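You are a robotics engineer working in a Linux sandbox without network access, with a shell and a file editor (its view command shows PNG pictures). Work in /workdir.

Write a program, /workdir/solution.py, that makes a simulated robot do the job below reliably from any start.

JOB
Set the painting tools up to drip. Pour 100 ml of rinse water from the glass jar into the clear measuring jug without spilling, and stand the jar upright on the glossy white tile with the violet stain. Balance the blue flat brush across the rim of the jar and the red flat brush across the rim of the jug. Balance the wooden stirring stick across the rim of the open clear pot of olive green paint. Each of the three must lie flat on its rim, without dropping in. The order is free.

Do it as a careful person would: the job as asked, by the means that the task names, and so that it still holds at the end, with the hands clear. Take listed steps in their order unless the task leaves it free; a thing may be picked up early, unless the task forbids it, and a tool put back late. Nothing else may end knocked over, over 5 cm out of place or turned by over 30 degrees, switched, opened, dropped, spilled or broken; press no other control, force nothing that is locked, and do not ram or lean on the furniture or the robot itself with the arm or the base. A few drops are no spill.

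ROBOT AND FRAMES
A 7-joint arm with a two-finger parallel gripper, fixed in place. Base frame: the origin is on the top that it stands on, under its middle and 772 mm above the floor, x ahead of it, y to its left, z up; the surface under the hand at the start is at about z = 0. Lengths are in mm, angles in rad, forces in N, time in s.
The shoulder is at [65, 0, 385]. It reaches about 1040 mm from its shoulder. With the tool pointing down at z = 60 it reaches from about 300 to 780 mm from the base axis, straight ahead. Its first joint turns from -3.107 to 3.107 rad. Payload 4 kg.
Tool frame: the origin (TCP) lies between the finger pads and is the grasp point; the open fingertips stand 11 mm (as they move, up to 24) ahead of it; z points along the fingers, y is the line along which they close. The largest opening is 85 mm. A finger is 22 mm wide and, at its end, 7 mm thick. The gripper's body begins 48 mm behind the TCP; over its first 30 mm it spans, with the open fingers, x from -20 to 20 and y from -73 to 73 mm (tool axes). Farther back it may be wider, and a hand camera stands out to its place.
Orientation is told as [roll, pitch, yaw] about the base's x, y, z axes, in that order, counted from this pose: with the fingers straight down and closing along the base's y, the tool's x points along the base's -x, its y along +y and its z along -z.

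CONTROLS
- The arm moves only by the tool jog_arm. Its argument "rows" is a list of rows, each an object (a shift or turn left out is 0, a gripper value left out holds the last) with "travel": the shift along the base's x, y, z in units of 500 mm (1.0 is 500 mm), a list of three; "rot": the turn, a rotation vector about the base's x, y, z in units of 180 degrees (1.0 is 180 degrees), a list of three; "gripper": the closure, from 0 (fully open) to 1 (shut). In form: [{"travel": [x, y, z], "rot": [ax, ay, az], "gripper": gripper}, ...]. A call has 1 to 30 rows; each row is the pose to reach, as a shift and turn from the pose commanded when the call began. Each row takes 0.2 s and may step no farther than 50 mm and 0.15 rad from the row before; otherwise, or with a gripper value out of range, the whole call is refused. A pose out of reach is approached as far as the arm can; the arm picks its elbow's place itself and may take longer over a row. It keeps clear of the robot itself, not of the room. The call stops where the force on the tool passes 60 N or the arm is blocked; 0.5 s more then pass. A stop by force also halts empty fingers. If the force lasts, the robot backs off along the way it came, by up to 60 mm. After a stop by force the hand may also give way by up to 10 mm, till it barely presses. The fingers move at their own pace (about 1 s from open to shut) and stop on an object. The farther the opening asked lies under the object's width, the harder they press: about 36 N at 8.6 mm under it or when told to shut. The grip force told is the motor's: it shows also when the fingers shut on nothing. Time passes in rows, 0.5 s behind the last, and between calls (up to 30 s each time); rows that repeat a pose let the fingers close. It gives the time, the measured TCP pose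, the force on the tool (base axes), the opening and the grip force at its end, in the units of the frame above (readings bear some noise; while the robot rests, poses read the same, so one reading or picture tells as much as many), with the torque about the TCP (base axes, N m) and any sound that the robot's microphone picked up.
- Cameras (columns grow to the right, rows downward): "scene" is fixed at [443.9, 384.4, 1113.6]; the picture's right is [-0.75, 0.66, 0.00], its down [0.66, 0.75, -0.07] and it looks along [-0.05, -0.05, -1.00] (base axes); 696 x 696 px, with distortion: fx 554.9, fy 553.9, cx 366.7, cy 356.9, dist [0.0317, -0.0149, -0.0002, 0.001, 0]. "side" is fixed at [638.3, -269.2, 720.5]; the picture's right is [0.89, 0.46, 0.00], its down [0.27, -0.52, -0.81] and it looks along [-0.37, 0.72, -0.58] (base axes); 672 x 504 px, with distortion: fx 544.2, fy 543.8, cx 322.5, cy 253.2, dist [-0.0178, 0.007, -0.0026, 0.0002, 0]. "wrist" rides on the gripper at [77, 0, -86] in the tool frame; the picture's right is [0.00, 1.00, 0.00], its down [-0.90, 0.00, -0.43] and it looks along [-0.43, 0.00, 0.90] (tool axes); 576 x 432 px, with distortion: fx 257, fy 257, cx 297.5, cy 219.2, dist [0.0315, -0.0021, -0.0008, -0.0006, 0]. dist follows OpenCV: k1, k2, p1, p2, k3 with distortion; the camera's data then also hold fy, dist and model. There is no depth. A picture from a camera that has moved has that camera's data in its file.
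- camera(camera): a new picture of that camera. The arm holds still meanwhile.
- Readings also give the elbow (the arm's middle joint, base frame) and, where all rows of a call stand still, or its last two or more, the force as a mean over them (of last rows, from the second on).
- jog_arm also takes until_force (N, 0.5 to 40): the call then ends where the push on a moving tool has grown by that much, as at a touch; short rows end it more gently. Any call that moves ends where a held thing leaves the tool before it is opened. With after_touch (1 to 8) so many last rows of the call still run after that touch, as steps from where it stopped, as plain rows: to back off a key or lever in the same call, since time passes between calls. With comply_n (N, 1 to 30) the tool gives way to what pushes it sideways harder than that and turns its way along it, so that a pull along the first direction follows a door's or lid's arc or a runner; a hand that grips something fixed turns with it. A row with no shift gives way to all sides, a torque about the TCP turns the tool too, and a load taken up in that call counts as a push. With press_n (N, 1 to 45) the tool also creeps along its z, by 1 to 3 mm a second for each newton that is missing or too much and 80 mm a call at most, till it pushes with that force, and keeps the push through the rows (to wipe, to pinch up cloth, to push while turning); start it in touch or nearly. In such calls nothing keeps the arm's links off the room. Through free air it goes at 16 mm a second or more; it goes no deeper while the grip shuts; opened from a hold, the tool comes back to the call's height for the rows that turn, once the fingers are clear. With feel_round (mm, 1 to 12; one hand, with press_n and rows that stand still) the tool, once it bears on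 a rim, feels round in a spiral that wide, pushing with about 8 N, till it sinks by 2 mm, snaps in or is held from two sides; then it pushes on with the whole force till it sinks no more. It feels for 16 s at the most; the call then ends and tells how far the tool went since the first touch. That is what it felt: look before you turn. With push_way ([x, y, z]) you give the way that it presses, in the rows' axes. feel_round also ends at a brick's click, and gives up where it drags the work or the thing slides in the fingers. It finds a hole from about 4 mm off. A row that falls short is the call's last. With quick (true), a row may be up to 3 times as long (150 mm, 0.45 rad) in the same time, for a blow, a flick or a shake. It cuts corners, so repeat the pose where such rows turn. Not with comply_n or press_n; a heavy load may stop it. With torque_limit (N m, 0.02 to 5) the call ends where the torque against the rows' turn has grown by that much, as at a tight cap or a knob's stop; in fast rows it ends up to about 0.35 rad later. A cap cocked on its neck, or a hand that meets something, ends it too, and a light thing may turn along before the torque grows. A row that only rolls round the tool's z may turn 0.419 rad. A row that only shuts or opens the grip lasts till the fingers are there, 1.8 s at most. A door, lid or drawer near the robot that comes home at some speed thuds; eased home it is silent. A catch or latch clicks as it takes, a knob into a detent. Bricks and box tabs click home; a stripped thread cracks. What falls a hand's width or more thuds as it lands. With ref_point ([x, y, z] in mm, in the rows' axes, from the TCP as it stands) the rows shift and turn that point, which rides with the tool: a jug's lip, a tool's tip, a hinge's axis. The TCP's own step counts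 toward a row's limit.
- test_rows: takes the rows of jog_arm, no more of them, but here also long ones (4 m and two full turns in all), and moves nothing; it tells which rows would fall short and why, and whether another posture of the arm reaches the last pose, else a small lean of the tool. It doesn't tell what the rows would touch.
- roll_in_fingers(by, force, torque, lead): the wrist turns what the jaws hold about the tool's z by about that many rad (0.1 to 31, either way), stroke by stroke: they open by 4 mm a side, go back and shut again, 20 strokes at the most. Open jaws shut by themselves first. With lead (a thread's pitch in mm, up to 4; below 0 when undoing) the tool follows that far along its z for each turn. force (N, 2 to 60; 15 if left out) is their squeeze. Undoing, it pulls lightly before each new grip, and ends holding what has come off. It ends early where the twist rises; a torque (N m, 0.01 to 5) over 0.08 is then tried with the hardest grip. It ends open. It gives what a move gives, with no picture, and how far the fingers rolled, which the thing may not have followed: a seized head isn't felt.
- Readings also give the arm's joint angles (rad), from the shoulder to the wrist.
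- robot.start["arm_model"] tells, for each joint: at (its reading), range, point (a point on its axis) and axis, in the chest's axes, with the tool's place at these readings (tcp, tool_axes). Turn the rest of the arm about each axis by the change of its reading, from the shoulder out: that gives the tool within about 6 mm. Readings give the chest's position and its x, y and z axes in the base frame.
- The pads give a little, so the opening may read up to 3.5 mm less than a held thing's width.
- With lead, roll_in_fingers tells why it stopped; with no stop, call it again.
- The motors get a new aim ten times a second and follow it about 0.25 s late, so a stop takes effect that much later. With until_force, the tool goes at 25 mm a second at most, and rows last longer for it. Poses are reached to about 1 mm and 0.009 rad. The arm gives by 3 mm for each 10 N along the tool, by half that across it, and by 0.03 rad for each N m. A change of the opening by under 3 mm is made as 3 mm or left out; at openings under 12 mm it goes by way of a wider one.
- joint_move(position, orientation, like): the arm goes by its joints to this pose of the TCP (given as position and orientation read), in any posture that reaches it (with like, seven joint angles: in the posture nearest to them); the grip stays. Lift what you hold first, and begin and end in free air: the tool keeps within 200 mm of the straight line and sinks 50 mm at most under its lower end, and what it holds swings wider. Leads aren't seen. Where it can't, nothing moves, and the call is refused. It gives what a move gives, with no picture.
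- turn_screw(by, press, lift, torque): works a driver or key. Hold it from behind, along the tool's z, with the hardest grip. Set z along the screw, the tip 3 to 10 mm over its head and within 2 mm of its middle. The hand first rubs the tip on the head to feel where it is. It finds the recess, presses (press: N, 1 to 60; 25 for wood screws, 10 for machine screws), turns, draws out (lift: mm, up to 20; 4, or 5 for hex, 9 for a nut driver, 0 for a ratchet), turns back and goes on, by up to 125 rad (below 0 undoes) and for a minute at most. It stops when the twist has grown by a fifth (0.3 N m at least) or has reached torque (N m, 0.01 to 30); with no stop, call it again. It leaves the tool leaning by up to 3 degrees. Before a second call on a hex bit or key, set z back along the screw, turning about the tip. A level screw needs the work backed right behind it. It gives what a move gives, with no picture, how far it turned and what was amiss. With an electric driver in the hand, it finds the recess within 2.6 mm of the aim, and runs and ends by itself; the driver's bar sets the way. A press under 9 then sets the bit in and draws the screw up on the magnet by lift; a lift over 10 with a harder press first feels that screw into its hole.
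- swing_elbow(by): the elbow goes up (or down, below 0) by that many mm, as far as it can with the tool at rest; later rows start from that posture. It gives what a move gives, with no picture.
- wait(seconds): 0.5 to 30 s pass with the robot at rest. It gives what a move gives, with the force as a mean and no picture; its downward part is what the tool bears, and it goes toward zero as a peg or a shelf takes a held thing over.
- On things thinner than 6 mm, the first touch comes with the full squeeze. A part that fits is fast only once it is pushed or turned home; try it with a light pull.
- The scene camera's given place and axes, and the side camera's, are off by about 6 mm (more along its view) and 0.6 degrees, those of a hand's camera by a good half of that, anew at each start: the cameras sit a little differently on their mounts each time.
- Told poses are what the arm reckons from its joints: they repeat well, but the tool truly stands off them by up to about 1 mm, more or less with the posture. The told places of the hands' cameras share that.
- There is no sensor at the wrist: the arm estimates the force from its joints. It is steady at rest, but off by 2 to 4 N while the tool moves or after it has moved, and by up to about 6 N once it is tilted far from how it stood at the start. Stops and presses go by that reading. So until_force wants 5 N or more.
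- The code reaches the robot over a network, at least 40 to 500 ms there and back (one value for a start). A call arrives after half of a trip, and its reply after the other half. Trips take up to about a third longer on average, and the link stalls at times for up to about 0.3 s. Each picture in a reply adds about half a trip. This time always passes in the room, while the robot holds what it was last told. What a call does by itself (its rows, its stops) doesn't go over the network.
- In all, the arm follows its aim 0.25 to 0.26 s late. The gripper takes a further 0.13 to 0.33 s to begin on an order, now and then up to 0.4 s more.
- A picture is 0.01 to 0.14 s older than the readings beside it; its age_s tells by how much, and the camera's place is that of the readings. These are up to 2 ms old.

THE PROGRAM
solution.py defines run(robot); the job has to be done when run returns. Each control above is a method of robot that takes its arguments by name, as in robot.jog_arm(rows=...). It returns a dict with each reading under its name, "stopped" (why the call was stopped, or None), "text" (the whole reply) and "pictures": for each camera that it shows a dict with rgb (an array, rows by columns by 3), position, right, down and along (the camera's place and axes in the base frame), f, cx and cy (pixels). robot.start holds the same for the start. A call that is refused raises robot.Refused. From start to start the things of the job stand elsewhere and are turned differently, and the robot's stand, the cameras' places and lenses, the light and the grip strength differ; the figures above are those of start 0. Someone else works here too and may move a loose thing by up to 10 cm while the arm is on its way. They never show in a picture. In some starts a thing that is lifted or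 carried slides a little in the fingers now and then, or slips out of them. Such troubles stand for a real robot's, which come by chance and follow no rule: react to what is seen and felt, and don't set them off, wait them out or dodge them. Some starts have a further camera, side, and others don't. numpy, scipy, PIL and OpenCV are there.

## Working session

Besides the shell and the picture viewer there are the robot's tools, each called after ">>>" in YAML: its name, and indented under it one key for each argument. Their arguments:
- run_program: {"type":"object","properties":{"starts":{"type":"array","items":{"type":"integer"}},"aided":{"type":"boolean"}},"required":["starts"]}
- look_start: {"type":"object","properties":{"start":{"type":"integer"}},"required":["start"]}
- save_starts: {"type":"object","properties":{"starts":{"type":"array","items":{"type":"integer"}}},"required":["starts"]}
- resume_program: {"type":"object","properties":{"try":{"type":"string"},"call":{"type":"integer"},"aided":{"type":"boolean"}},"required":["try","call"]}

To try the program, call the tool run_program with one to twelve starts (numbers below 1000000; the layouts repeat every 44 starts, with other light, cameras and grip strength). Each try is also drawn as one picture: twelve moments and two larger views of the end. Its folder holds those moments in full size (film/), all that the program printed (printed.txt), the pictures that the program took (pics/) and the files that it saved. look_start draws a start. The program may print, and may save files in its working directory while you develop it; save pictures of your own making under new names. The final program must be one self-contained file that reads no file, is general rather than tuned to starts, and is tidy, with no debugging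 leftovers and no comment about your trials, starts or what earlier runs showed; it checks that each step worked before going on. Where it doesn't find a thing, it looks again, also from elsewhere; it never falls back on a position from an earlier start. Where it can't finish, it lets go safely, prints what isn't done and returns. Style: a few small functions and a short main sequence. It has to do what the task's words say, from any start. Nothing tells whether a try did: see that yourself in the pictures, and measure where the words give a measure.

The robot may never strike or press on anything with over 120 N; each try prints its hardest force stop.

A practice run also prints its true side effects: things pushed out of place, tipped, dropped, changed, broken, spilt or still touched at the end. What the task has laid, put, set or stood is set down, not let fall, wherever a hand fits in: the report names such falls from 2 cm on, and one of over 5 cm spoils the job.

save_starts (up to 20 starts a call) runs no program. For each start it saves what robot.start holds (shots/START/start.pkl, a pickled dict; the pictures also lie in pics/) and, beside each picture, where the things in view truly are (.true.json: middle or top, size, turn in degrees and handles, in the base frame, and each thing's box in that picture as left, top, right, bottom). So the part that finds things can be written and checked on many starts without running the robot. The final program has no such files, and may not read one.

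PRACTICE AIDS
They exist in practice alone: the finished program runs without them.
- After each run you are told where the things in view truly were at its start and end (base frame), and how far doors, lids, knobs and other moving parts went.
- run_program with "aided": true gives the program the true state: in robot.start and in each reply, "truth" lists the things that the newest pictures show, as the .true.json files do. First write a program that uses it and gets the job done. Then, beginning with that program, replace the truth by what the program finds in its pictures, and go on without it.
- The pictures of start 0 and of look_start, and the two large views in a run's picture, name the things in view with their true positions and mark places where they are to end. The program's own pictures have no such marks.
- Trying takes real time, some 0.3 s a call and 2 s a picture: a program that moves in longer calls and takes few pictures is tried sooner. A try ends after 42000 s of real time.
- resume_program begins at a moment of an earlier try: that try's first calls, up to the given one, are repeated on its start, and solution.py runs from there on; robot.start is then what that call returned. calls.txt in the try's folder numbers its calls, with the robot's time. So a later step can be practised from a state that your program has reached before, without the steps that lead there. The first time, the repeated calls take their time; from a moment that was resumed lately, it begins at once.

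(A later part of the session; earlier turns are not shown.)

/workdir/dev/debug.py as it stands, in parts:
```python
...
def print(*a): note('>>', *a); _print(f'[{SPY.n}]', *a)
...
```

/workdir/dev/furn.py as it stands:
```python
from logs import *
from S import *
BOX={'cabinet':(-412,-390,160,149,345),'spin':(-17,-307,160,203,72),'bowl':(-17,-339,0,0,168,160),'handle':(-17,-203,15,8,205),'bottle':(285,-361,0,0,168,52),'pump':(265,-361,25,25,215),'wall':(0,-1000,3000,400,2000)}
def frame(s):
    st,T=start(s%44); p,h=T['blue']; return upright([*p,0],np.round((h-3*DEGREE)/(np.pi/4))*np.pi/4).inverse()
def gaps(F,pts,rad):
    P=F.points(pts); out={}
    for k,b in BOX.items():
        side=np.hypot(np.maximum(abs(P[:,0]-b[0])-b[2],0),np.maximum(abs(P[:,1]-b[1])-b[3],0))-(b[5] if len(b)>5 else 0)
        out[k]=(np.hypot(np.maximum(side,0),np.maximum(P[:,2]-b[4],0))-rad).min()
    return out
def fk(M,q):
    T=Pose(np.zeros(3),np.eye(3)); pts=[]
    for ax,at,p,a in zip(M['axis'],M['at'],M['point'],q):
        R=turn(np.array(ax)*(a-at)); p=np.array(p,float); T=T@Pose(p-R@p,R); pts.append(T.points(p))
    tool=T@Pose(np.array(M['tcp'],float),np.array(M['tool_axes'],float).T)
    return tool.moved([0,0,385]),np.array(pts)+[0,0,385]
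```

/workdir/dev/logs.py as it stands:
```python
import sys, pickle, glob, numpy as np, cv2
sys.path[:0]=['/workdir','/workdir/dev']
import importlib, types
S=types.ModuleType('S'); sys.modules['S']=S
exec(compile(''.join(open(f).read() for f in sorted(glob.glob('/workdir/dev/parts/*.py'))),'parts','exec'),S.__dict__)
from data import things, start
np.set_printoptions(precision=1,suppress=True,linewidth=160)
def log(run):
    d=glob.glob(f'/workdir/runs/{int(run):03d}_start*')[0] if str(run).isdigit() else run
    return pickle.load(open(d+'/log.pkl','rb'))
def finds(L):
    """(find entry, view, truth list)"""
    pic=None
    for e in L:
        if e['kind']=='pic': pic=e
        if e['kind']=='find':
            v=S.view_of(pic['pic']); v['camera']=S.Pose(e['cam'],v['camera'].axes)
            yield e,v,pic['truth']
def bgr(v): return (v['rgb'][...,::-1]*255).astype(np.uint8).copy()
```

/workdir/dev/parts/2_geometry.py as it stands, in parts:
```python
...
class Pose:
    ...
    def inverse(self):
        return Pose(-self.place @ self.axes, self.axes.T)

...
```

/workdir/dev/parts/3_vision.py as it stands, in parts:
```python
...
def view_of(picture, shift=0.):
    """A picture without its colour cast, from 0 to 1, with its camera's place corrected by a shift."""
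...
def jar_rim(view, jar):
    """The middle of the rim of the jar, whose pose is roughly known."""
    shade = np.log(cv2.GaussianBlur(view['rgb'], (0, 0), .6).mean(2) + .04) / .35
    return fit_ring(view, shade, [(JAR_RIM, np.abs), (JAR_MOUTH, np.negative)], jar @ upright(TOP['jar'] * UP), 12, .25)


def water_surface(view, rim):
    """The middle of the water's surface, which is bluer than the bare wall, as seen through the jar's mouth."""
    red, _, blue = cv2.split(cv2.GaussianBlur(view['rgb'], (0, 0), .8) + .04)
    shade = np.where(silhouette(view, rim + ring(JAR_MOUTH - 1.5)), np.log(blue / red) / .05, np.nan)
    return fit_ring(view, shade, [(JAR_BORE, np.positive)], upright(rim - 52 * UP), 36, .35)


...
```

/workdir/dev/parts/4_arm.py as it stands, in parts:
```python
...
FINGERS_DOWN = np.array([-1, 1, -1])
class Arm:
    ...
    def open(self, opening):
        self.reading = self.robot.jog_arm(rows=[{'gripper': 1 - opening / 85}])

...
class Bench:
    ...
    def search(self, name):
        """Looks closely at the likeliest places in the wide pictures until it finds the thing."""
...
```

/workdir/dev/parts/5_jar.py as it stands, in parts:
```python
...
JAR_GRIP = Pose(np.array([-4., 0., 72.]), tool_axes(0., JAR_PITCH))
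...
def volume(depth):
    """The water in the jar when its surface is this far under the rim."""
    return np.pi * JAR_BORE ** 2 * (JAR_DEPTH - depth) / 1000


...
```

>>> run_program:
  starts: [193,215,220,224,225,229,230,231,234,235,236,263]

```text
start 193: the program ran to its end; ended at 585 s after 307 calls; force stops 0; side effects: none; picture: runs/019_start193/film.png
truly, at the start (base frame, mm): rinse jar middle [467.0, 328.0, 50.0], turned 35.0 degrees; measuring jug middle [270.0, 183.0, 73.0], turned 36.0 degrees; mixing tile middle [685.0, 554.0, 4.0], turned -180.0 degrees; flat brush middle [499.0, 622.0, 8.0], turned -132.0 degrees; stirring stick middle [304.0, 530.0, 2.0], turned 135.0 degrees; pot of olive paint middle [470.0, 486.0, 27.0], turned 119.0 degrees; flat brush middle [456.0, 651.0, 8.0], turned -137.0 degrees
truly, at the end (base frame, mm): rinse jar middle [688.0, 556.0, 58.0], turned -7.0 degrees; measuring jug middle [270.0, 183.0, 73.0], turned 36.0 degrees; mixing tile middle [685.0, 554.0, 4.0], turned -180.0 degrees; flat brush middle [697.0, 565.0, 115.0], turned -135.0 degrees; stirring stick middle [470.0, 488.0, 56.0], turned 135.0 degrees; pot of olive paint middle [470.0, 486.0, 27.0], turned 119.0 degrees; flat brush middle [254.0, 177.0, 151.0], turned -16.0 degrees; canvas middle [81.0, 272.0, 9.0], turned 47.0 degrees; canvas middle [209.0, 399.0, 9.0], turned 42.0 degrees
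truly, parts that move: speed dial turns from 0 (shut) to 120 (open) degrees: 0 at the start, 0 to 0 on the way, 0 at the end; pouring medium pump slides from 0 (shut) to 13 (open) mm: -0 at the start, -0 to -0 on the way, -0 at the end; spin painter lid turns from 0 (shut) to 98 (open) degrees: -0 at the start, -0 to -0 on the way, -0 at the end; spin platter turns from 0 (shut) to 360 (open) degrees: -0 at the start, -0 to -0 on the way, -0 at the end
[119] poured 101 ml
[307] done
[307] real 2296 s, cpu 95 s

start 215: the program ran to its end; ended at 495 s after 315 calls; force stops 0; side effects: none; picture: runs/019_start215/film.png
truly, at the start (base frame, mm): rinse jar middle [577.0, 443.0, 50.0], turned 113.0 degrees; measuring jug middle [254.0, 271.0, 73.0], turned 45.0 degrees; mixing tile middle [685.0, 723.0, 4.0], turned -60.0 degrees; flat brush middle [464.0, 657.0, 8.0], turned -132.0 degrees; stirring stick middle [248.0, 543.0, 2.0], turned 113.0 degrees; pot of olive paint middle [430.0, 506.0, 27.0], turned -140.0 degrees; flat brush middle [421.0, 687.0, 8.0], turned -137.0 degrees; canvas middle [173.0, 435.0, 9.0], turned 42.0 degrees; pouring medium pump middle [21.0, 725.0, 200.0], slid to -0.0 (shut 0.0, open 13.0); pot of pink paint middle [64.0, 530.0, 27.0], turned 37.0 degrees; mixing cup middle [120.0, 594.0, 27.0], turned 45.0 degrees
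truly, at the end (base frame, mm): rinse jar middle [672.0, 708.0, 58.0], turned 122.0 degrees; measuring jug middle [254.0, 271.0, 73.0], turned 45.0 degrees; mixing tile middle [685.0, 723.0, 4.0], turned -60.0 degrees; flat brush middle [681.0, 714.0, 115.0], turned -136.0 degrees; stirring stick middle [430.0, 506.0, 56.0], turned 105.0 degrees; pot of olive paint middle [430.0, 506.0, 27.0], turned -140.0 degrees; flat brush middle [240.0, 266.0, 151.0], turned -30.0 degrees; canvas middle [173.0, 435.0, 9.0], turned 42.0 degrees; canvas middle [46.0, 308.0, 9.0], turned 47.0 degrees
truly, parts that move: pouring medium pump slides from 0 (shut) to 13 (open) mm: -0 at the start, -0 to -0 on the way, -0 at the end; speed dial turns from 0 (shut) to 120 (open) degrees: 0 at the start, 0 to 0 on the way, 0 at the end; spin painter lid turns from 0 (shut) to 98 (open) degrees: -0 at the start, -0 to -0 on the way, -0 at the end; spin platter turns from 0 (shut) to 360 (open) degrees: -0 at the start, -0 to -0 on the way, -0 at the end; heat switch turns from 8 (shut) to -8 (open) degrees: 8 at the start, 8 to 8 on the way, 8 at the end; drying cabinet door turns from 0 (shut) to 115 (open) degrees: 0 at the start, 0 to 0 on the way, 0 at the end; dial turns from 0 (shut) to 355 (open) degrees: 0 at the start, 0 to 0 on the way, 0 at the end
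[121] poured 103 ml
[315] done
[315] real 5751 s, cpu 96 s

start 220: the program ran to its end; ended at 616 s after 332 calls; force stops 0; side effects: none; picture: runs/019_start220/film.png
truly, at the start (base frame, mm): rinse jar middle [416.0, 339.0, 50.0], turned -91.0 degrees; measuring jug middle [324.0, 213.0, 73.0], turned -36.0 degrees; mixing tile middle [659.0, 570.0, 4.0], turned 91.0 degrees; flat brush middle [428.0, 622.0, 8.0], turned -132.0 degrees; stirring stick middle [233.0, 530.0, 2.0], turned 135.0 degrees; pot of olive paint middle [485.0, 526.0, 27.0], turned -134.0 degrees; flat brush middle [385.0, 651.0, 8.0], turned -137.0 degrees; canvas middle [138.0, 400.0, 9.0], turned 42.0 degrees; pouring medium pump middle [-14.0, 690.0, 200.0], slid to -0.0 (shut 0.0, open 13.0); mixing cup middle [85.0, 559.0, 27.0], turned 45.0 degrees; pot of pink paint middle [28.0, 495.0, 27.0], turned 37.0 degrees; mixing cup middle [134.0, 629.0, 27.0], turned 45.0 degrees
truly, at the end (base frame, mm): rinse jar middle [660.0, 573.0, 58.0], turned -1.0 degrees; measuring jug middle [324.0, 213.0, 73.0], turned -36.0 degrees; mixing tile middle [659.0, 570.0, 4.0], turned 91.0 degrees; flat brush middle [669.0, 584.0, 115.0], turned -136.0 degrees; stirring stick middle [485.0, 527.0, 56.0], turned 135.0 degrees; pot of olive paint middle [485.0, 526.0, 27.0], turned -134.0 degrees; flat brush middle [309.0, 230.0, 152.0], turned -75.0 degrees; canvas middle [138.0, 400.0, 9.0], turned 42.0 degrees; canvas middle [11.0, 272.0, 9.0], turned 47.0 degrees; pot of pink paint middle [28.0, 495.0, 27.0], turned 37.0 degrees
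truly, parts that move: pouring medium pump slides from 0 (shut) to 13 (open) mm: -0 at the start, -0 to -0 on the way, -0 at the end; speed dial turns from 0 (shut) to 120 (open) degrees: 0 at the start, 0 to 0 on the way, 0 at the end; spin painter lid turns from 0 (shut) to 98 (open) degrees: -0 at the start, -0 to -0 on the way, -0 at the end; spin platter turns from 0 (shut) to 360 (open) degrees: -0 at the start, -0 to -0 on the way, -0 at the end; heat switch turns from 8 (shut) to -8 (open) degrees: 8 at the start, 8 to 8 on the way, 8 at the end
[143] poured 97 ml
[332] done
[332] real 2744 s, cpu 108 s

start 224: the program ran to its end; ended at 538 s after 315 calls; force stops 0; side effects: none; picture: runs/019_start224/film.png
truly, at the start (base frame, mm): rinse jar middle [497.0, 319.0, 50.0], turned 125.0 degrees; measuring jug middle [322.0, 136.0, 73.0], turned -168.0 degrees; mixing tile middle [579.0, 525.0, 4.0], turned -28.0 degrees; flat brush middle [464.0, 587.0, 8.0], turned -132.0 degrees; stirring stick middle [269.0, 495.0, 2.0], turned 135.0 degrees; pot of olive paint middle [391.0, 378.0, 27.0], turned -155.0 degrees; flat brush middle [421.0, 616.0, 8.0], turned -137.0 degrees; pouring medium pump middle [21.0, 655.0, 200.0], slid to -0.0 (shut 0.0, open 13.0)
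truly, at the end (base frame, mm): rinse jar middle [579.0, 526.0, 58.0], turned 89.0 degrees; measuring jug middle [322.0, 136.0, 73.0], turned -168.0 degrees; mixing tile middle [579.0, 525.0, 4.0], turned -28.0 degrees; flat brush middle [586.0, 536.0, 115.0], turned -134.0 degrees; stirring stick middle [394.0, 379.0, 56.0], turned 135.0 degrees; pot of olive paint middle [391.0, 378.0, 27.0], turned -155.0 degrees; flat brush middle [333.0, 145.0, 152.0], turned -61.0 degrees; canvas middle [170.0, 361.0, 9.0], turned 42.0 degrees; canvas middle [46.0, 237.0, 9.0], turned 47.0 degrees
truly, parts that move: pouring medium pump slides from 0 (shut) to 13 (open) mm: -0 at the start, -0 to -0 on the way, -0 at the end; speed dial turns from 0 (shut) to 120 (open) degrees: 0 at the start, 0 to 0 on the way, 0 at the end; spin painter lid turns from 0 (shut) to 98 (open) degrees: -0 at the start, -0 to -0 on the way, -0 at the end; spin platter turns from 0 (shut) to 360 (open) degrees: -0 at the start, -0 to -0 on the way, -0 at the end; heat switch turns from 8 (shut) to -8 (open) degrees: 8 at the start, 8 to 8 on the way, 8 at the end
[111] poured 101 ml
[315] done
[315] real 1872 s, cpu 95 s

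start 225: the program ran to its end; ended at 524 s after 308 calls; force stops 0; side effects: none; picture: runs/019_start225/film.png
truly, at the start (base frame, mm): rinse jar middle [524.0, 388.0, 50.0], turned 142.0 degrees; measuring jug middle [282.0, 252.0, 73.0], turned 89.0 degrees; mixing tile middle [630.0, 575.0, 4.0], turned -11.0 degrees; flat brush middle [464.0, 657.0, 8.0], turned -132.0 degrees; stirring stick middle [274.0, 593.0, 2.0], turned -37.0 degrees; pot of olive paint middle [352.0, 448.0, 27.0], turned -142.0 degrees; flat brush middle [420.0, 687.0, 8.0], turned -137.0 degrees; pouring medium pump middle [21.0, 725.0, 200.0], slid to -0.0 (shut 0.0, open 13.0); pot of pink paint middle [64.0, 530.0, 27.0], turned 37.0 degrees; pot of yellow paint middle [0.0, 474.0, 27.0], turned 37.0 degrees; pot lid middle [-53.0, 548.0, 50.0], turned 45.0 degrees; canvas middle [173.0, 435.0, 9.0], turned 42.0 degrees; mixing cup middle [120.0, 594.0, 27.0], turned 45.0 degrees; pot of red paint middle [-53.0, 407.0, 27.0], turned 37.0 degrees; canvas middle [46.0, 308.0, 9.0], turned 47.0 degrees; pot of white paint middle [-53.0, 548.0, 27.0], turned 45.0 degrees
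truly, at the end (base frame, mm): rinse jar middle [629.0, 577.0, 58.0], turned 119.0 degrees; measuring jug middle [282.0, 252.0, 73.0], turned 89.0 degrees; mixing tile middle [630.0, 575.0, 4.0], turned -11.0 degrees; flat brush middle [635.0, 587.0, 115.0], turned -136.0 degrees; stirring stick middle [352.0, 447.0, 56.0], turned -31.0 degrees; pot of olive paint middle [352.0, 448.0, 27.0], turned -143.0 degrees; flat brush middle [277.0, 244.0, 152.0], turned -46.0 degrees; canvas middle [173.0, 435.0, 9.0], turned 42.0 degrees; canvas middle [46.0, 308.0, 9.0], turned 47.0 degrees; pot of pink paint middle [64.0, 530.0, 27.0], turned 37.0 degrees; pot of yellow paint middle [0.0, 474.0, 27.0], turned 37.0 degrees; mixing cup middle [120.0, 594.0, 27.0], turned 45.0 degrees; pot of red paint middle [-53.0, 407.0, 27.0], turned 37.0 degrees
truly, parts that move: pouring medium pump slides from 0 (shut) to 13 (open) mm: -0 at the start, -0 to -0 on the way, -0 at the end; speed dial turns from 0 (shut) to 120 (open) degrees: 0 at the start, 0 to 0 on the way, 0 at the end; spin painter lid turns from 0 (shut) to 98 (open) degrees: -0 at the start, -0 to -0 on the way, -0 at the end; spin platter turns from 0 (shut) to 360 (open) degrees: -0 at the start, -0 to -0 on the way, -0 at the end; heat switch turns from 8 (shut) to -8 (open) degrees: 8 at the start, 8 to 8 on the way, 8 at the end
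[118] poured 99 ml
[308] done
[308] real 5720 s, cpu 95 s

start 229: the program ran to its end; ended at 584 s after 358 calls; force stops 0; side effects: none; picture: runs/019_start229/film.png
truly, at the start (base frame, mm): rinse jar middle [468.0, 428.0, 50.0], turned 48.0 degrees; measuring jug middle [348.0, 245.0, 73.0], turned -111.0 degrees; mixing tile middle [632.0, 528.0, 4.0], turned -26.0 degrees; flat brush middle [464.0, 657.0, 8.0], turned -132.0 degrees; stirring stick middle [269.0, 566.0, 2.0], turned 135.0 degrees; pot of olive paint middle [378.0, 469.0, 27.0], turned -44.0 degrees; flat brush middle [421.0, 687.0, 8.0], turned -137.0 degrees
truly, at the end (base frame, mm): rinse jar middle [633.0, 529.0, 58.0], turned 73.0 degrees; measuring jug middle [348.0, 245.0, 73.0], turned -111.0 degrees; mixing tile middle [632.0, 528.0, 4.0], turned -26.0 degrees; flat brush middle [641.0, 536.0, 115.0], turned -136.0 degrees; stirring stick middle [379.0, 468.0, 56.0], turned 135.0 degrees; pot of olive paint middle [378.0, 469.0, 27.0], turned -44.0 degrees; flat brush middle [352.0, 265.0, 151.0], turned -75.0 degrees; canvas middle [173.0, 435.0, 9.0], turned 42.0 degrees; canvas middle [46.0, 308.0, 9.0], turned 47.0 degrees; pot of pink paint middle [64.0, 530.0, 27.0], turned 37.0 degrees
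truly, parts that move: speed dial turns from 0 (shut) to 120 (open) degrees: 0 at the start, 0 to 0 on the way, 0 at the end; pouring medium pump slides from 0 (shut) to 13 (open) mm: -0 at the start, -0 to -0 on the way, -0 at the end; spin painter lid turns from 0 (shut) to 98 (open) degrees: -0 at the start, -0 to -0 on the way, -0 at the end; spin platter turns from 0 (shut) to 360 (open) degrees: -0 at the start, -0 to -0 on the way, -0 at the end; heat switch turns from 8 (shut) to -8 (open) degrees: 8 at the start, 8 to 8 on the way, 8 at the end
[168] poured 98 ml
[358] done
[358] real 2916 s, cpu 124 s

start 230: the program ran to its end; ended at 563 s after 323 calls; force stops 0; side effects: none; picture: runs/019_start230/film.png
truly, at the start (base frame, mm): rinse jar middle [555.0, 525.0, 50.0], turned 29.0 degrees; measuring jug middle [228.0, 141.0, 73.0], turned -69.0 degrees; mixing tile middle [708.0, 634.0, 4.0], turned 55.0 degrees; flat brush middle [428.0, 622.0, 8.0], turned -132.0 degrees; stirring stick middle [264.0, 511.0, 2.0], turned -134.0 degrees; pot of olive paint middle [404.0, 477.0, 27.0], turned 39.0 degrees; flat brush middle [385.0, 651.0, 8.0], turned -137.0 degrees
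truly, at the end (base frame, mm): rinse jar middle [703.0, 632.0, 58.0], turned 27.0 degrees; measuring jug middle [228.0, 141.0, 73.0], turned -69.0 degrees; mixing tile middle [708.0, 634.0, 4.0], turned 55.0 degrees; flat brush middle [714.0, 638.0, 115.0], turned -136.0 degrees; stirring stick middle [404.0, 477.0, 56.0], turned -120.0 degrees; pot of olive paint middle [404.0, 477.0, 27.0], turned 39.0 degrees; flat brush middle [215.0, 159.0, 152.0], turned -16.0 degrees; canvas middle [138.0, 400.0, 9.0], turned 42.0 degrees; canvas middle [11.0, 272.0, 9.0], turned 47.0 degrees
truly, parts that move: speed dial turns from 0 (shut) to 120 (open) degrees: 0 at the start, 0 to 0 on the way, 0 at the end; pouring medium pump slides from 0 (shut) to 13 (open) mm: -0 at the start, -0 to -0 on the way, -0 at the end; spin painter lid turns from 0 (shut) to 98 (open) degrees: -0 at the start, -0 to -0 on the way, -0 at the end; spin platter turns from 0 (shut) to 360 (open) degrees: -0 at the start, -0 to -0 on the way, -0 at the end; heat switch turns from 8 (shut) to -8 (open) degrees: 8 at the start, 8 to 8 on the way, 8 at the end
[129] poured 100 ml
[323] done
[323] real 6546 s, cpu 102 s

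start 231: the program ran to its end; ended at 459 s after 311 calls; force stops 0; side effects: none; picture: runs/019_start231/film.png
truly, at the start (base frame, mm): rinse jar middle [523.0, 297.0, 50.0], turned 148.0 degrees; measuring jug middle [393.0, 195.0, 73.0], turned -42.0 degrees; mixing tile middle [682.0, 531.0, 4.0], turned -117.0 degrees; flat brush middle [464.0, 587.0, 8.0], turned -132.0 degrees; stirring stick middle [298.0, 477.0, 2.0], turned -163.0 degrees; pot of olive paint middle [371.0, 402.0, 27.0], turned 115.0 degrees; flat brush middle [420.0, 616.0, 8.0], turned -137.0 degrees; canvas middle [173.0, 364.0, 9.0], turned 42.0 degrees; pouring medium pump middle [21.0, 655.0, 200.0], slid to -0.0 (shut 0.0, open 13.0); mixing cup middle [120.0, 523.0, 27.0], turned 45.0 degrees
truly, at the end (base frame, mm): rinse jar middle [683.0, 533.0, 58.0], turned 66.0 degrees; measuring jug middle [393.0, 195.0, 73.0], turned -42.0 degrees; mixing tile middle [682.0, 531.0, 4.0], turned -117.0 degrees; flat brush middle [691.0, 542.0, 115.0], turned -136.0 degrees; stirring stick middle [370.0, 402.0, 56.0], turned -149.0 degrees; pot of olive paint middle [371.0, 402.0, 27.0], turned 115.0 degrees; flat brush middle [387.0, 209.0, 151.0], turned -134.0 degrees; canvas middle [173.0, 364.0, 9.0], turned 42.0 degrees
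truly, parts that move: pouring medium pump slides from 0 (shut) to 13 (open) mm: -0 at the start, -0 to -0 on the way, -0 at the end; speed dial turns from 0 (shut) to 120 (open) degrees: 0 at the start, 0 to 0 on the way, 0 at the end; spin painter lid turns from 0 (shut) to 98 (open) degrees: -0 at the start, -0 to -0 on the way, -0 at the end; spin platter turns from 0 (shut) to 360 (open) degrees: -0 at the start, -0 to -0 on the way, -0 at the end; heat switch turns from 8 (shut) to -8 (open) degrees: 8 at the start, 8 to 8 on the way, 8 at the end
[110] poured 96 ml
[311] done
[311] real 5420 s, cpu 98 s

start 234: the program ran to its end; ended at 590 s after 309 calls; force stops 0; side effects: none; picture: runs/019_start234/film.png
truly, at the start (base frame, mm): rinse jar middle [504.0, 384.0, 50.0], turned 110.0 degrees; measuring jug middle [335.0, 272.0, 73.0], turned 164.0 degrees; mixing tile middle [750.0, 642.0, 4.0], turned 101.0 degrees; flat brush middle [464.0, 657.0, 8.0], turned -132.0 degrees; stirring stick middle [498.0, 560.0, 2.0], turned 79.0 degrees; pot of olive paint middle [286.0, 529.0, 27.0], turned -96.0 degrees; flat brush middle [421.0, 687.0, 8.0], turned -137.0 degrees; pot of red paint middle [-53.0, 407.0, 27.0], turned 37.0 degrees; pot of pink paint middle [-208.0, 378.0, 83.0], turned -7.0 degrees; pot lid middle [-53.0, 548.0, 50.0], turned 45.0 degrees; pot of yellow paint middle [0.0, 474.0, 27.0], turned 37.0 degrees; pouring medium pump middle [21.0, 725.0, 200.0], slid to -0.0 (shut 0.0, open 13.0); canvas middle [46.0, 308.0, 9.0], turned 47.0 degrees; pot lid middle [-208.0, 378.0, 50.0], turned -4.0 degrees; pot of pink paint middle [64.0, 530.0, 27.0], turned 37.0 degrees; pot of black paint middle [-253.0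, 316.0, 83.0], turned 164.0 degrees
truly, at the end (base frame, mm): rinse jar middle [734.0, 630.0, 58.0], turned 68.0 degrees; measuring jug middle [335.0, 272.0, 73.0], turned 164.0 degrees; mixing tile middle [750.0, 642.0, 4.0], turned 101.0 degrees; flat brush middle [746.0, 637.0, 115.0], turned -150.0 degrees; stirring stick middle [285.0, 530.0, 56.0], turned 90.0 degrees; pot of olive paint middle [286.0, 529.0, 27.0], turned -96.0 degrees; flat brush middle [347.0, 275.0, 152.0], turned -75.0 degrees; canvas middle [173.0, 435.0, 9.0], turned 42.0 degrees; canvas middle [46.0, 308.0, 9.0], turned 47.0 degrees; pot of pink paint middle [64.0, 530.0, 27.0], turned 37.0 degrees; mixing cup middle [120.0, 594.0, 27.0], turned 45.0 degrees
truly, parts that move: pouring medium pump slides from 0 (shut) to 13 (open) mm: -0 at the start, -0 to -0 on the way, -0 at the end; spin painter lid turns from 0 (shut) to 98 (open) degrees: -0 at the start, -0 to -0 on the way, -0 at the end; speed dial turns from 0 (shut) to 120 (open) degrees: 0 at the start, 0 to 0 on the way, 0 at the end; spin platter turns from 0 (shut) to 360 (open) degrees: -0 at the start, -0 to -0 on the way, -0 at the end; heat switch turns from 8 (shut) to -8 (open) degrees: 8 at the start, 8 to 8 on the way, 8 at the end
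[116] poured 101 ml
[309] done
[309] real 6772 s, cpu 97 s

start 235: the program ran to its end; ended at 468 s after 303 calls; force stops 0; side effects: none; picture: runs/019_start235/film.png
truly, at the start (base frame, mm): rinse jar middle [536.0, 385.0, 50.0], turned -34.0 degrees; measuring jug middle [226.0, 217.0, 73.0], turned 130.0 degrees; mixing tile middle [635.0, 560.0, 4.0], turned -111.0 degrees; flat brush middle [464.0, 657.0, 8.0], turned -132.0 degrees; stirring stick middle [296.0, 568.0, 2.0], turned -58.0 degrees; pot of olive paint middle [403.0, 438.0, 27.0], turned 116.0 degrees; flat brush middle [420.0, 687.0, 8.0], turned -137.0 degrees
truly, at the end (base frame, mm): rinse jar middle [636.0, 561.0, 58.0], turned -60.0 degrees; measuring jug middle [226.0, 217.0, 73.0], turned 130.0 degrees; mixing tile middle [635.0, 560.0, 4.0], turned -111.0 degrees; flat brush middle [644.0, 570.0, 115.0], turned -135.0 degrees; stirring stick middle [403.0, 439.0, 56.0], turned -75.0 degrees; pot of olive paint middle [403.0, 438.0, 27.0], turned 116.0 degrees; flat brush middle [229.0, 207.0, 152.0], turned -15.0 degrees; canvas middle [173.0, 435.0, 9.0], turned 42.0 degrees; canvas middle [46.0, 308.0, 9.0], turned 47.0 degrees
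truly, parts that move: speed dial turns from 0 (shut) to 120 (open) degrees: 0 at the start, 0 to 0 on the way, 0 at the end; pouring medium pump slides from 0 (shut) to 13 (open) mm: -0 at the start, -0 to -0 on the way, -0 at the end; spin painter lid turns from 0 (shut) to 98 (open) degrees: -0 at the start, -0 to -0 on the way, -0 at the end; spin platter turns from 0 (shut) to 360 (open) degrees: -0 at the start, -0 to -0 on the way, -0 at the end
[111] poured 99 ml
[303] done
[303] real 1857 s, cpu 91 s

start 236: the program ran to its end; ended at 528 s after 327 calls; force stops 0; side effects: none; picture: runs/019_start236/film.png
truly, at the start (base frame, mm): rinse jar middle [537.0, 410.0, 50.0], turned 141.0 degrees; measuring jug middle [296.0, 100.0, 73.0], turned 60.0 degrees; mixing tile middle [673.0, 483.0, 4.0], turned -38.0 degrees; flat brush middle [499.0, 622.0, 8.0], turned -132.0 degrees; stirring stick middle [304.0, 530.0, 2.0], turned 135.0 degrees; pot of olive paint middle [466.0, 322.0, 27.0], turned -92.0 degrees; flat brush middle [456.0, 651.0, 8.0], turned -137.0 degrees
truly, at the end (base frame, mm): rinse jar middle [676.0, 484.0, 58.0], turned 169.0 degrees; measuring jug middle [296.0, 100.0, 73.0], turned 60.0 degrees; mixing tile middle [673.0, 483.0, 4.0], turned -38.0 degrees; flat brush middle [687.0, 493.0, 115.0], turned -134.0 degrees; stirring stick middle [467.0, 322.0, 56.0], turned 120.0 degrees; pot of olive paint middle [466.0, 322.0, 27.0], turned -92.0 degrees; flat brush middle [283.0, 93.0, 152.0], turned -32.0 degrees; canvas middle [81.0, 272.0, 9.0], turned 47.0 degrees; canvas middle [209.0, 399.0, 9.0], turned 42.0 degrees
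truly, parts that move: speed dial turns from 0 (shut) to 120 (open) degrees: 0 at the start, 0 to 0 on the way, 0 at the end; pouring medium pump slides from 0 (shut) to 13 (open) mm: -0 at the start, -0 to -0 on the way, -0 at the end; spin painter lid turns from 0 (shut) to 98 (open) degrees: -0 at the start, -0 to -0 on the way, -0 at the end; spin platter turns from 0 (shut) to 360 (open) degrees: -0 at the start, -0 to -0 on the way, -0 at the end
[111] poured 103 ml
[327] done
[327] real 6479 s, cpu 101 s

start 263: the program ran to its end; ended at 565 s after 309 calls; force stops 0; side effects: none; picture: runs/019_start263/film.png
truly, at the start (base frame, mm): rinse jar middle [568.0, -70.0, 50.0], turned 152.0 degrees; measuring jug middle [372.0, -33.0, 73.0], turned -74.0 degrees; mixing tile middle [802.0, 7.0, 4.0], turned -86.0 degrees; flat brush middle [793.0, 137.0, 8.0], turned -177.0 degrees; stirring stick middle [627.0, 28.0, 2.0], turned 5.0 degrees; pot of olive paint middle [585.0, 134.0, 27.0], turned -125.0 degrees; flat brush middle [783.0, 188.0, 8.0], turned 178.0 degrees
truly, at the end (base frame, mm): rinse jar middle [805.0, 7.0, 58.0], turned 115.0 degrees; measuring jug middle [372.0, -33.0, 73.0], turned -74.0 degrees; mixing tile middle [802.0, 7.0, 4.0], turned -86.0 degrees; flat brush middle [819.0, 9.0, 115.0], turned 179.0 degrees; stirring stick middle [583.0, 135.0, 56.0], turned 15.0 degrees; pot of olive paint middle [585.0, 134.0, 27.0], turned -125.0 degrees; flat brush middle [371.0, -13.0, 151.0], turned -121.0 degrees; canvas middle [430.0, 185.0, 9.0], turned -3.0 degrees; canvas middle [250.0, 185.0, 9.0], turned 2.0 degrees
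truly, parts that move: pouring medium pump slides from 0 (shut) to 13 (open) mm: -0 at the start, -0 to -0 on the way, -0 at the end; speed dial turns from 0 (shut) to 120 (open) degrees: 0 at the start, 0 to 0 on the way, 0 at the end; spin painter lid turns from 0 (shut) to 98 (open) degrees: -0 at the start, -0 to -0 on the way, -0 at the end; spin platter turns from 0 (shut) to 360 (open) degrees: -0 at the start, -0 to -0 on the way, -0 at the end
[120] poured 99 ml
[309] done
[309] real 6229 s, cpu 98 s
```

```bash
cd /workdir; for s in 193 215 220 224 225 229 230 231 234 235 236 263; do echo -n "$s: "; grep "gauge water\|pour_once\|close jar" runs/019_start$s/trace.txt | awk '{if($3=="gauge")printf "%s%s ",$1,"]w"$5; else printf "%s%s ",$1,"]"$3}'; echo; done; cd dev; python t_near.py 19; python t_near.py 18; python - <<'E'
from logs import *
from S import *
import re
for s in (215,220,229,230):
    d=f'/workdir/runs/019_start{s}'; L=log(d); shift=np.array(re.search(r'calibrate \[(.*)\]',open(d+'/trace.txt').read())[1].split(),float); out=[]
    for i,e in enumerate(L):
        if e['kind']=='pic' and L[i-1]['kind']=='wait' and L[i-1]['kw']['seconds']==1.5:
            r=L[i-1]['r']; tool=Pose(np.array(r['position']),Rotation.from_euler('xyz',r['orientation']).as_matrix()*FINGERS_DOWN)
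            v=view_of(e['pic'],tool.axes@shift); jar=tool@JAR_GRIP.inverse()
            try:
                rim=jar_rim(v,jar); a=rim-water_surface(v,rim); out.append(f"{e['n']}:{volume(np.linalg.norm(a)):.0f}/{np.degrees(np.arccos(a[2]/np.linalg.norm(a))):.1f}")
            except Trouble: out.append('X')
    print(s,*out)
E
```

```text
193: [84]close [97]w219.2 [107]pour_once [119]w118.3 
215: [86]close [99]w216.1 [109]pour_once [121]w112.9 
220: [82]close [99]w218.4 [109]pour_once [121]w133.3 [131]pour_once [143]w120.9 
224: [84]close [93]w219.0 [103]pour_once [111]w117.6 
225: [91]close [100]w218.1 [110]pour_once [118]w118.8 
229: [83]close [96]w216.9 [106]pour_once [114]w125.8 [124]pour_once [132]w122.4 [142]pour_once [150]w122.0 [160]pour_once [168]w118.6 
230: [84]close [93]w218.1 [102]pour_once [110]w219.3 [121]pour_once [129]w118.3 
231: [83]close [92]w218.8 [102]pour_once [110]w122.4 
234: [89]close [98]w216.9 [108]pour_once [116]w116.3 
235: [84]close [93]w218.5 [103]pour_once [111]w119.1 
236: [84]close [93]w217.2 [103]pour_once [111]w114.2 
263: [85]close [94]w218.9 [104]pour_once [120]w120.0 
193 17 
215 39 
220 0 
224 4 
225 5 
229 9 
230 10 
231 11 
234 14 
235 15 
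236 16 
263 43 
177 1 bowl 50@89jog handle 47@89jog
178 2 
183 7 
188 12 
193 17 bowl -10@141jog handle 11@94jog pump 39@167swi
196 20 
198 22 
200 24 
210 34 
211 35 
215 39 
218 42 
215 91:55/1.1 95:216/0.5 99:216/0.9 113:24/1.0 117:111/0.6 121:115/0.9
220 87:220/1.2 91:51/1.1 95:219/0.8 99:221/0.4 113:136/0.8 117:127/1.7 121:132/0.9 135:124/1.0 139:117/0.3 143:121/0.6
229 88:218/1.7 92:218/0.9 96:218/1.0 110:130/1.2 114:126/1.0 128:125/0.4 132:125/0.7 146:125/1.4 150:123/0.7 164:124/0.3 168:122/0.8
230 89:219/0.3 93:217/0.2 106:219/0.4 110:220/0.4 125:119/0.6 129:118/0.2
```

```bash
cd /workdir; ls dev dev/parts; cat dev/build.sh; wc -l dev/parts/*; cat dev/parts/1_head.py dev/parts/2*.py
```

```text
dev:
base.py
build.sh
calls.py
cam.py
crops.py
data.py
debug.py
edit.py
fdata.py
furn.py
g2.py
g3.py
gauge.pkl
gauges.py
kin_test.py
logs.py
mk_gauge.py
mont.py
parts
polar.py
red20.pkl
ring.py
showfinds.py
summ.py
summ2.py
t_agree.py
t_agree2.py
t_bear.py
t_far.py
t_find.py
t_flow.py
t_flow2.py
t_g4.py
t_gauge.py
t_high.py
t_jar.py
t_jt.py
t_jug.py
t_load.py
t_near.py
t_plan.py
t_plan2.py
t_plan3.py
t_red.py
t_red2.py
t_red3.py
t_red4.py
t_rim.py
t_scene.py
t_slid.py
t_tile.py
t_tile2.py
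t_unwrap.py
torque.py
trial_dry.py
trial_elbow.py
trial_spill.py
vis.py
waters.pkl

dev/parts:
1_head.py
2_geometry.py
3_vision.py
4_arm.py
5_jar.py
6_rods.py
7_main.py
#!/bin/sh
# build.sh [extra files...]: the parts, then the development files named
cd /workdir; cat dev/parts/*.py "$@" > solution.py; python -m pyflakes solution.py 2>/dev/null; python -c "import solution" && wc -l solution.py
   30 dev/parts/1_head.py
  190 dev/parts/2_geometry.py
  181 dev/parts/3_vision.py
  286 dev/parts/4_arm.py
  174 dev/parts/5_jar.py
   74 dev/parts/6_rods.py
   66 dev/parts/7_main.py
 1001 total
"""Pours 100 ml from the jar into the jug, stands the jar on the tile, and lays the two
brushes and the stick across their rims. Lengths are in mm, volumes in ml."""
from contextlib import suppress
from dataclasses import dataclass
from itertools import cycle, islice, product

import cv2
import numpy as np
from scipy.ndimage import map_coordinates
from scipy.optimize import brentq, minimize
from scipy.spatial.transform import Rotation

AMOUNT = 100
UP = np.array([0., 0., 1.])
DEGREE = np.pi / 180
SURVEY_HEIGHT, TRAVEL_HEIGHT, CARRY_HEIGHT, LOOK_HEIGHT = 430, 310, 250, 230
JAR_PITCH, ROD_OPENING = 35 * DEGREE, 30

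# The things, each in its own frame: the origin under its middle, x toward the jug's spout or a brush's head.
TOP = {'jar': 100, 'jug': 145, 'pot': 54, 'tile': 8, 'stick': 3, 'blue': 16, 'red': 16}
BULK = {'jar': [(0, 0, 40)], 'jug': [(0, 0, 59), (-90, 62, 12)], 'pot': [(0, 0, 34)], 'tile': [(0, 0, 90)],
        'stick': [(-70, 70, 9)], 'blue': [(-90, 90, 10)], 'red': [(-90, 90, 10)]}
SEAT = {'stick': 0, 'blue': 12, 'red': 5}  # the place on each rod that is to lie over the middle of its vessel
JAR_BORE, JAR_MOUTH, JAR_RIM, JAR_DEPTH = 37., 33.5, 37.2, 94.


class Trouble(Exception):
    """A step has not worked."""


# ---------------------------------------------------------------- geometry and reach

@dataclass
class Pose:
    place: np.ndarray
    axes: np.ndarray

    def __matmul__(self, other):
        return Pose(self.points(other.place), self.axes @ other.axes)

    def points(self, local):
        return np.asarray(local, float) @ self.axes.T + self.place

    def inverse(self):
        return Pose(-self.place @ self.axes, self.axes.T)

    def moved(self, shift):
        return Pose(self.place + shift, self.axes)

    def back(self, distance):
        return self.moved(-distance * self.axes[:, 2])

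    @property
    def heading(self):
        return np.arctan2(self.axes[1, 0], self.axes[0, 0])


def turn(vector):
    return Rotation.from_rotvec(vector).as_matrix()


def level(heading):
    return np.array([np.cos(heading), np.sin(heading), 0. * heading])


def upright(place, heading=0.):
    return Pose(np.array(place, float), turn(heading * UP))


def tool_axes(heading, pitch):
    """Fingers toward the heading and pitched down from the level, the camera on top."""
    ahead = np.cos(pitch) * level(heading) - np.sin(pitch) * UP
    top = np.sin(pitch) * level(heading) + np.cos(pitch) * UP
    return np.column_stack([top, np.cross(ahead, top), ahead])


def ramp(values, low, high):
    return np.clip((values - low) / (high - low), 0, 1)


SHOULDER = np.array([60., 0., 385.])
UPPER_ARM, FOREARM, WRIST_TO_TOOL = 420.8, 314.3, 309.5
JOINT_LIMITS = np.array([3.05, 2.2, 3.05, 2.53, 2.2, 2.04, 3.05])
POLE_BEARING = 100 * DEGREE  # turned farther, the arm would meet the camera's pole
STAND = [(15, -30, 15, 110, 105, 100), (110, -125, 110, 205, 10, 100), (-80, 205, 110, 205, 10, 100),
         (-80, -125, 110, -125, 10, 100), (60, 0, 60, 0, 70, 460), (-52, 167, -52, 167, 45, 2000)]


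def bearing(place):
    return np.arctan2(place[1] - SHOULDER[1], place[0] - SHOULDER[0])


def outreach(place):
    return np.hypot(*(place - SHOULDER)[:2])


def apart(one, other):
    return np.hypot(*(one.place - other.place)[:2])


def rotation(start, end):
    return Rotation.from_matrix(end.axes @ start.axes.T).as_rotvec()


def angle(one, other):
    return np.linalg.norm(rotation(one, other))


def line(start, end, step=40., swing=.12, count=1):
    """Poses on the straight way from one pose to another."""
    shift, vector = end.place - start.place, rotation(start, end)
    count = int(np.ceil(max(count, np.linalg.norm(shift) / step, np.linalg.norm(vector) / swing)))
    return [Pose(start.place + share * shift, turn(share * vector) @ start.axes)
            for share in np.arange(1, count + 1) / count]


def arc(start, end, step=40., swing=.12):
    """Poses on a way on which the wrist goes round the shoulder, not past it."""
    wrists = [pose.back(WRIST_TO_TOOL).place for pose in (start, end)]
    radii, bearings = np.transpose([(outreach(wrist), bearing(wrist)) for wrist in wrists])
    poses = []
    for share, pose in zip(np.linspace(0, 1, 61), [start] + line(start, end, count=60)):
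        wrist = SHOULDER + np.interp(share, [0, 1], radii) * level(np.interp(share, [0, 1], bearings))
        poses.append(pose.moved((wrist - pose.back(WRIST_TO_TOOL).place) * [1, 1, 0]))
    stride = max(np.linalg.norm(np.diff([pose.place for pose in poses], axis=0), axis=1).max() / step,
                 angle(start, end) / 60 / swing, 1 / 60)
    return poses[:0:-max(int(1 / stride), 1)][::-1]


def posture(pose):
    """How hard a pose is for the arm (infinite if out of reach), and the best joint angles for it."""
    wrist = pose.back(WRIST_TO_TOOL).place
    reach, toward = wrist - SHOULDER, bearing(wrist)
    span = np.linalg.norm(reach)
    if span > 727 or outreach(wrist) < 230 or not -140 * DEGREE < toward < POLE_BEARING:
        return np.inf, np.zeros(7)
    ahead, side = reach / span, level(toward + np.pi / 2)
    swivel = np.linspace(-1, 1, 21)[:, None]
    along = (UPPER_ARM ** 2 - FOREARM ** 2 + span ** 2) / (2 * span)
    elbow = along * ahead + np.sqrt(UPPER_ARM ** 2 - along ** 2) * (
        np.cos(swivel) * np.cross(ahead, side) + np.sin(swivel) * side)
    upper, fore = elbow / UPPER_ARM, (reach - elbow) / FOREARM
    hinge = np.cross(upper, fore)
    hinge /= np.linalg.norm(hinge, axis=1, keepdims=True)
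    upper_axes, fore_axes = (np.stack([np.cross(hinge, link), hinge, link], -1) for link in (upper, fore))
    angles = np.column_stack([euler(upper_axes), np.arccos((upper * fore).sum(1)),
                              euler(fore_axes.transpose(0, 2, 1) @ (pose.axes * [-1, -1, 1]))]) * [1, 1, -1, 1, -1, 1, -1]
    angles = np.vstack([angles, angles * [1, 1, 1, 1, 1, -1, 1] + np.pi * np.array([0, 0, 0, 0, 1, 0, 1])])
    angles = (angles + np.pi) % (2 * np.pi) - np.pi
    slack = JOINT_LIMITS - abs(angles)
    strain = (np.tile(swivel[:, 0], 2) ** 2 + (ramp(slack, .6, 0) ** 2).sum(1) + .03 * (angles[:, [4, 6]] ** 2).sum(1)
              + ramp(span, 700, 727) + np.where(slack.min(1) < .1, np.inf, 0))
    return strain.min() + 4 * ramp(toward, POLE_BEARING - .5, POLE_BEARING) ** 2, angles[strain.argmin()]


def euler(axes):
    """The turns about z, y and z that make up each of these orientations."""
    return np.column_stack([np.arctan2(axes[:, 1, 2], axes[:, 0, 2]), np.arccos(np.clip(axes[:, 2, 2], -1, 1)),
                            np.arctan2(axes[:, 2, 1], -axes[:, 2, 0])])


def overhead(pose, height):
    """The pose raised to a height, and shifted in or out as far as the reach asks for."""
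    if pose.place[2] > height - 1:
        return pose
    raised, outward = pose.moved((height - pose.place[2]) * UP), level(bearing(pose.back(WRIST_TO_TOOL).place))
    options = (raised.moved(shift * outward) for shift in (0, -30, 30, -60, 60, -120, -200))
    return next((option for option in options if posture(option)[0] < 3), raised)


def overload(pose):
    """The cost of holding the jar so far out that the shoulder nears its limit."""
    return (max(outreach(pose.back(180).place) - 720, 0) / 25) ** 2


def hand_balls(opening):
    """Balls (x, y, z, radius) in the tool frame that cover the hand."""
    half = opening / 2
    tip = [(x, half + 3, z, 5) for x in (-7, 0, 7) for z in (9, 19)]
    side = np.array(tip + [(0, half + 6, -10, 13), (0, half + 19, -30, 14), (0, half / 2 + 36, -48, 14),
                           (0, half / 5 + 52, -70, 14), (58, 28, -156, 28)])
    middle = [(0, 0, -80, 33), (0, 0, -125, 42), (0, 0, -180, 42), (0, 0, -240, 45), (0, 0, -310, 55),
              (-42, 0, -103, 24), (84, 0, -100, 22)]
    return np.vstack([side, side * [1, -1, 1, 1], middle])


def held_balls(name, grip):
    """Balls in the tool frame that cover the hand and the thing that it holds with this grip."""
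    if name == 'jar':
        opening, middles = 80, [31 * level(a) + z * UP for a in np.arange(12) * np.pi / 6 for z in (9, 50, 91)]
    else:
        opening, middles = ROD_OPENING, [(x, 0, 9) for x in np.linspace(*BULK[name][0][:2], 11)]
    return np.vstack([hand_balls(opening), np.column_stack([grip.inverse().points(middles), [10] * len(middles)])])


def clearance(pose, balls, obstacles):
    """The least gap between the balls and obstacles, which are upright slabs (x0, y0, x1, y1, radius, top)."""
    middles = pose.points(balls[:, :3])[:, None]
    start, run = obstacles[:, :2], obstacles[:, 2:4] - obstacles[:, :2]
    offset = middles[..., :2] - start
    share = np.clip((offset * run).sum(-1) / ((run * run).sum(-1) + 1e-9), 0, 1)
    beside = np.linalg.norm(offset - share[..., None] * run, axis=-1) - obstacles[:, 4]
    return (np.hypot(np.maximum(beside, 0), np.maximum(middles[..., 2] - obstacles[:, 5], 0)) - balls[:, 3:]).min()


def effort(way, balls, obstacles):
    """The cost of going through some poses: strain on the arm and nearness to obstacles."""
    strain = max(posture(pose)[0] for pose in way)
    if strain == np.inf:
        return strain
    steps = way[:1] + [pose for start, end in zip(way, way[1:]) for pose in line(start, end, 30, .3)]
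    gap = min(clearance(pose, balls, obstacles) for pose in steps)
    return strain + 4 * ramp(gap, 25, 0) ** 2 - 5 * min(gap, 0) if gap > -3 else np.inf


def ranked(options):
    """The feasible ones of some (cost, plan) pairs, the cheapest first."""
    return [plan for cost, plan in sorted(options, key=lambda option: option[0]) if cost < np.inf]
```

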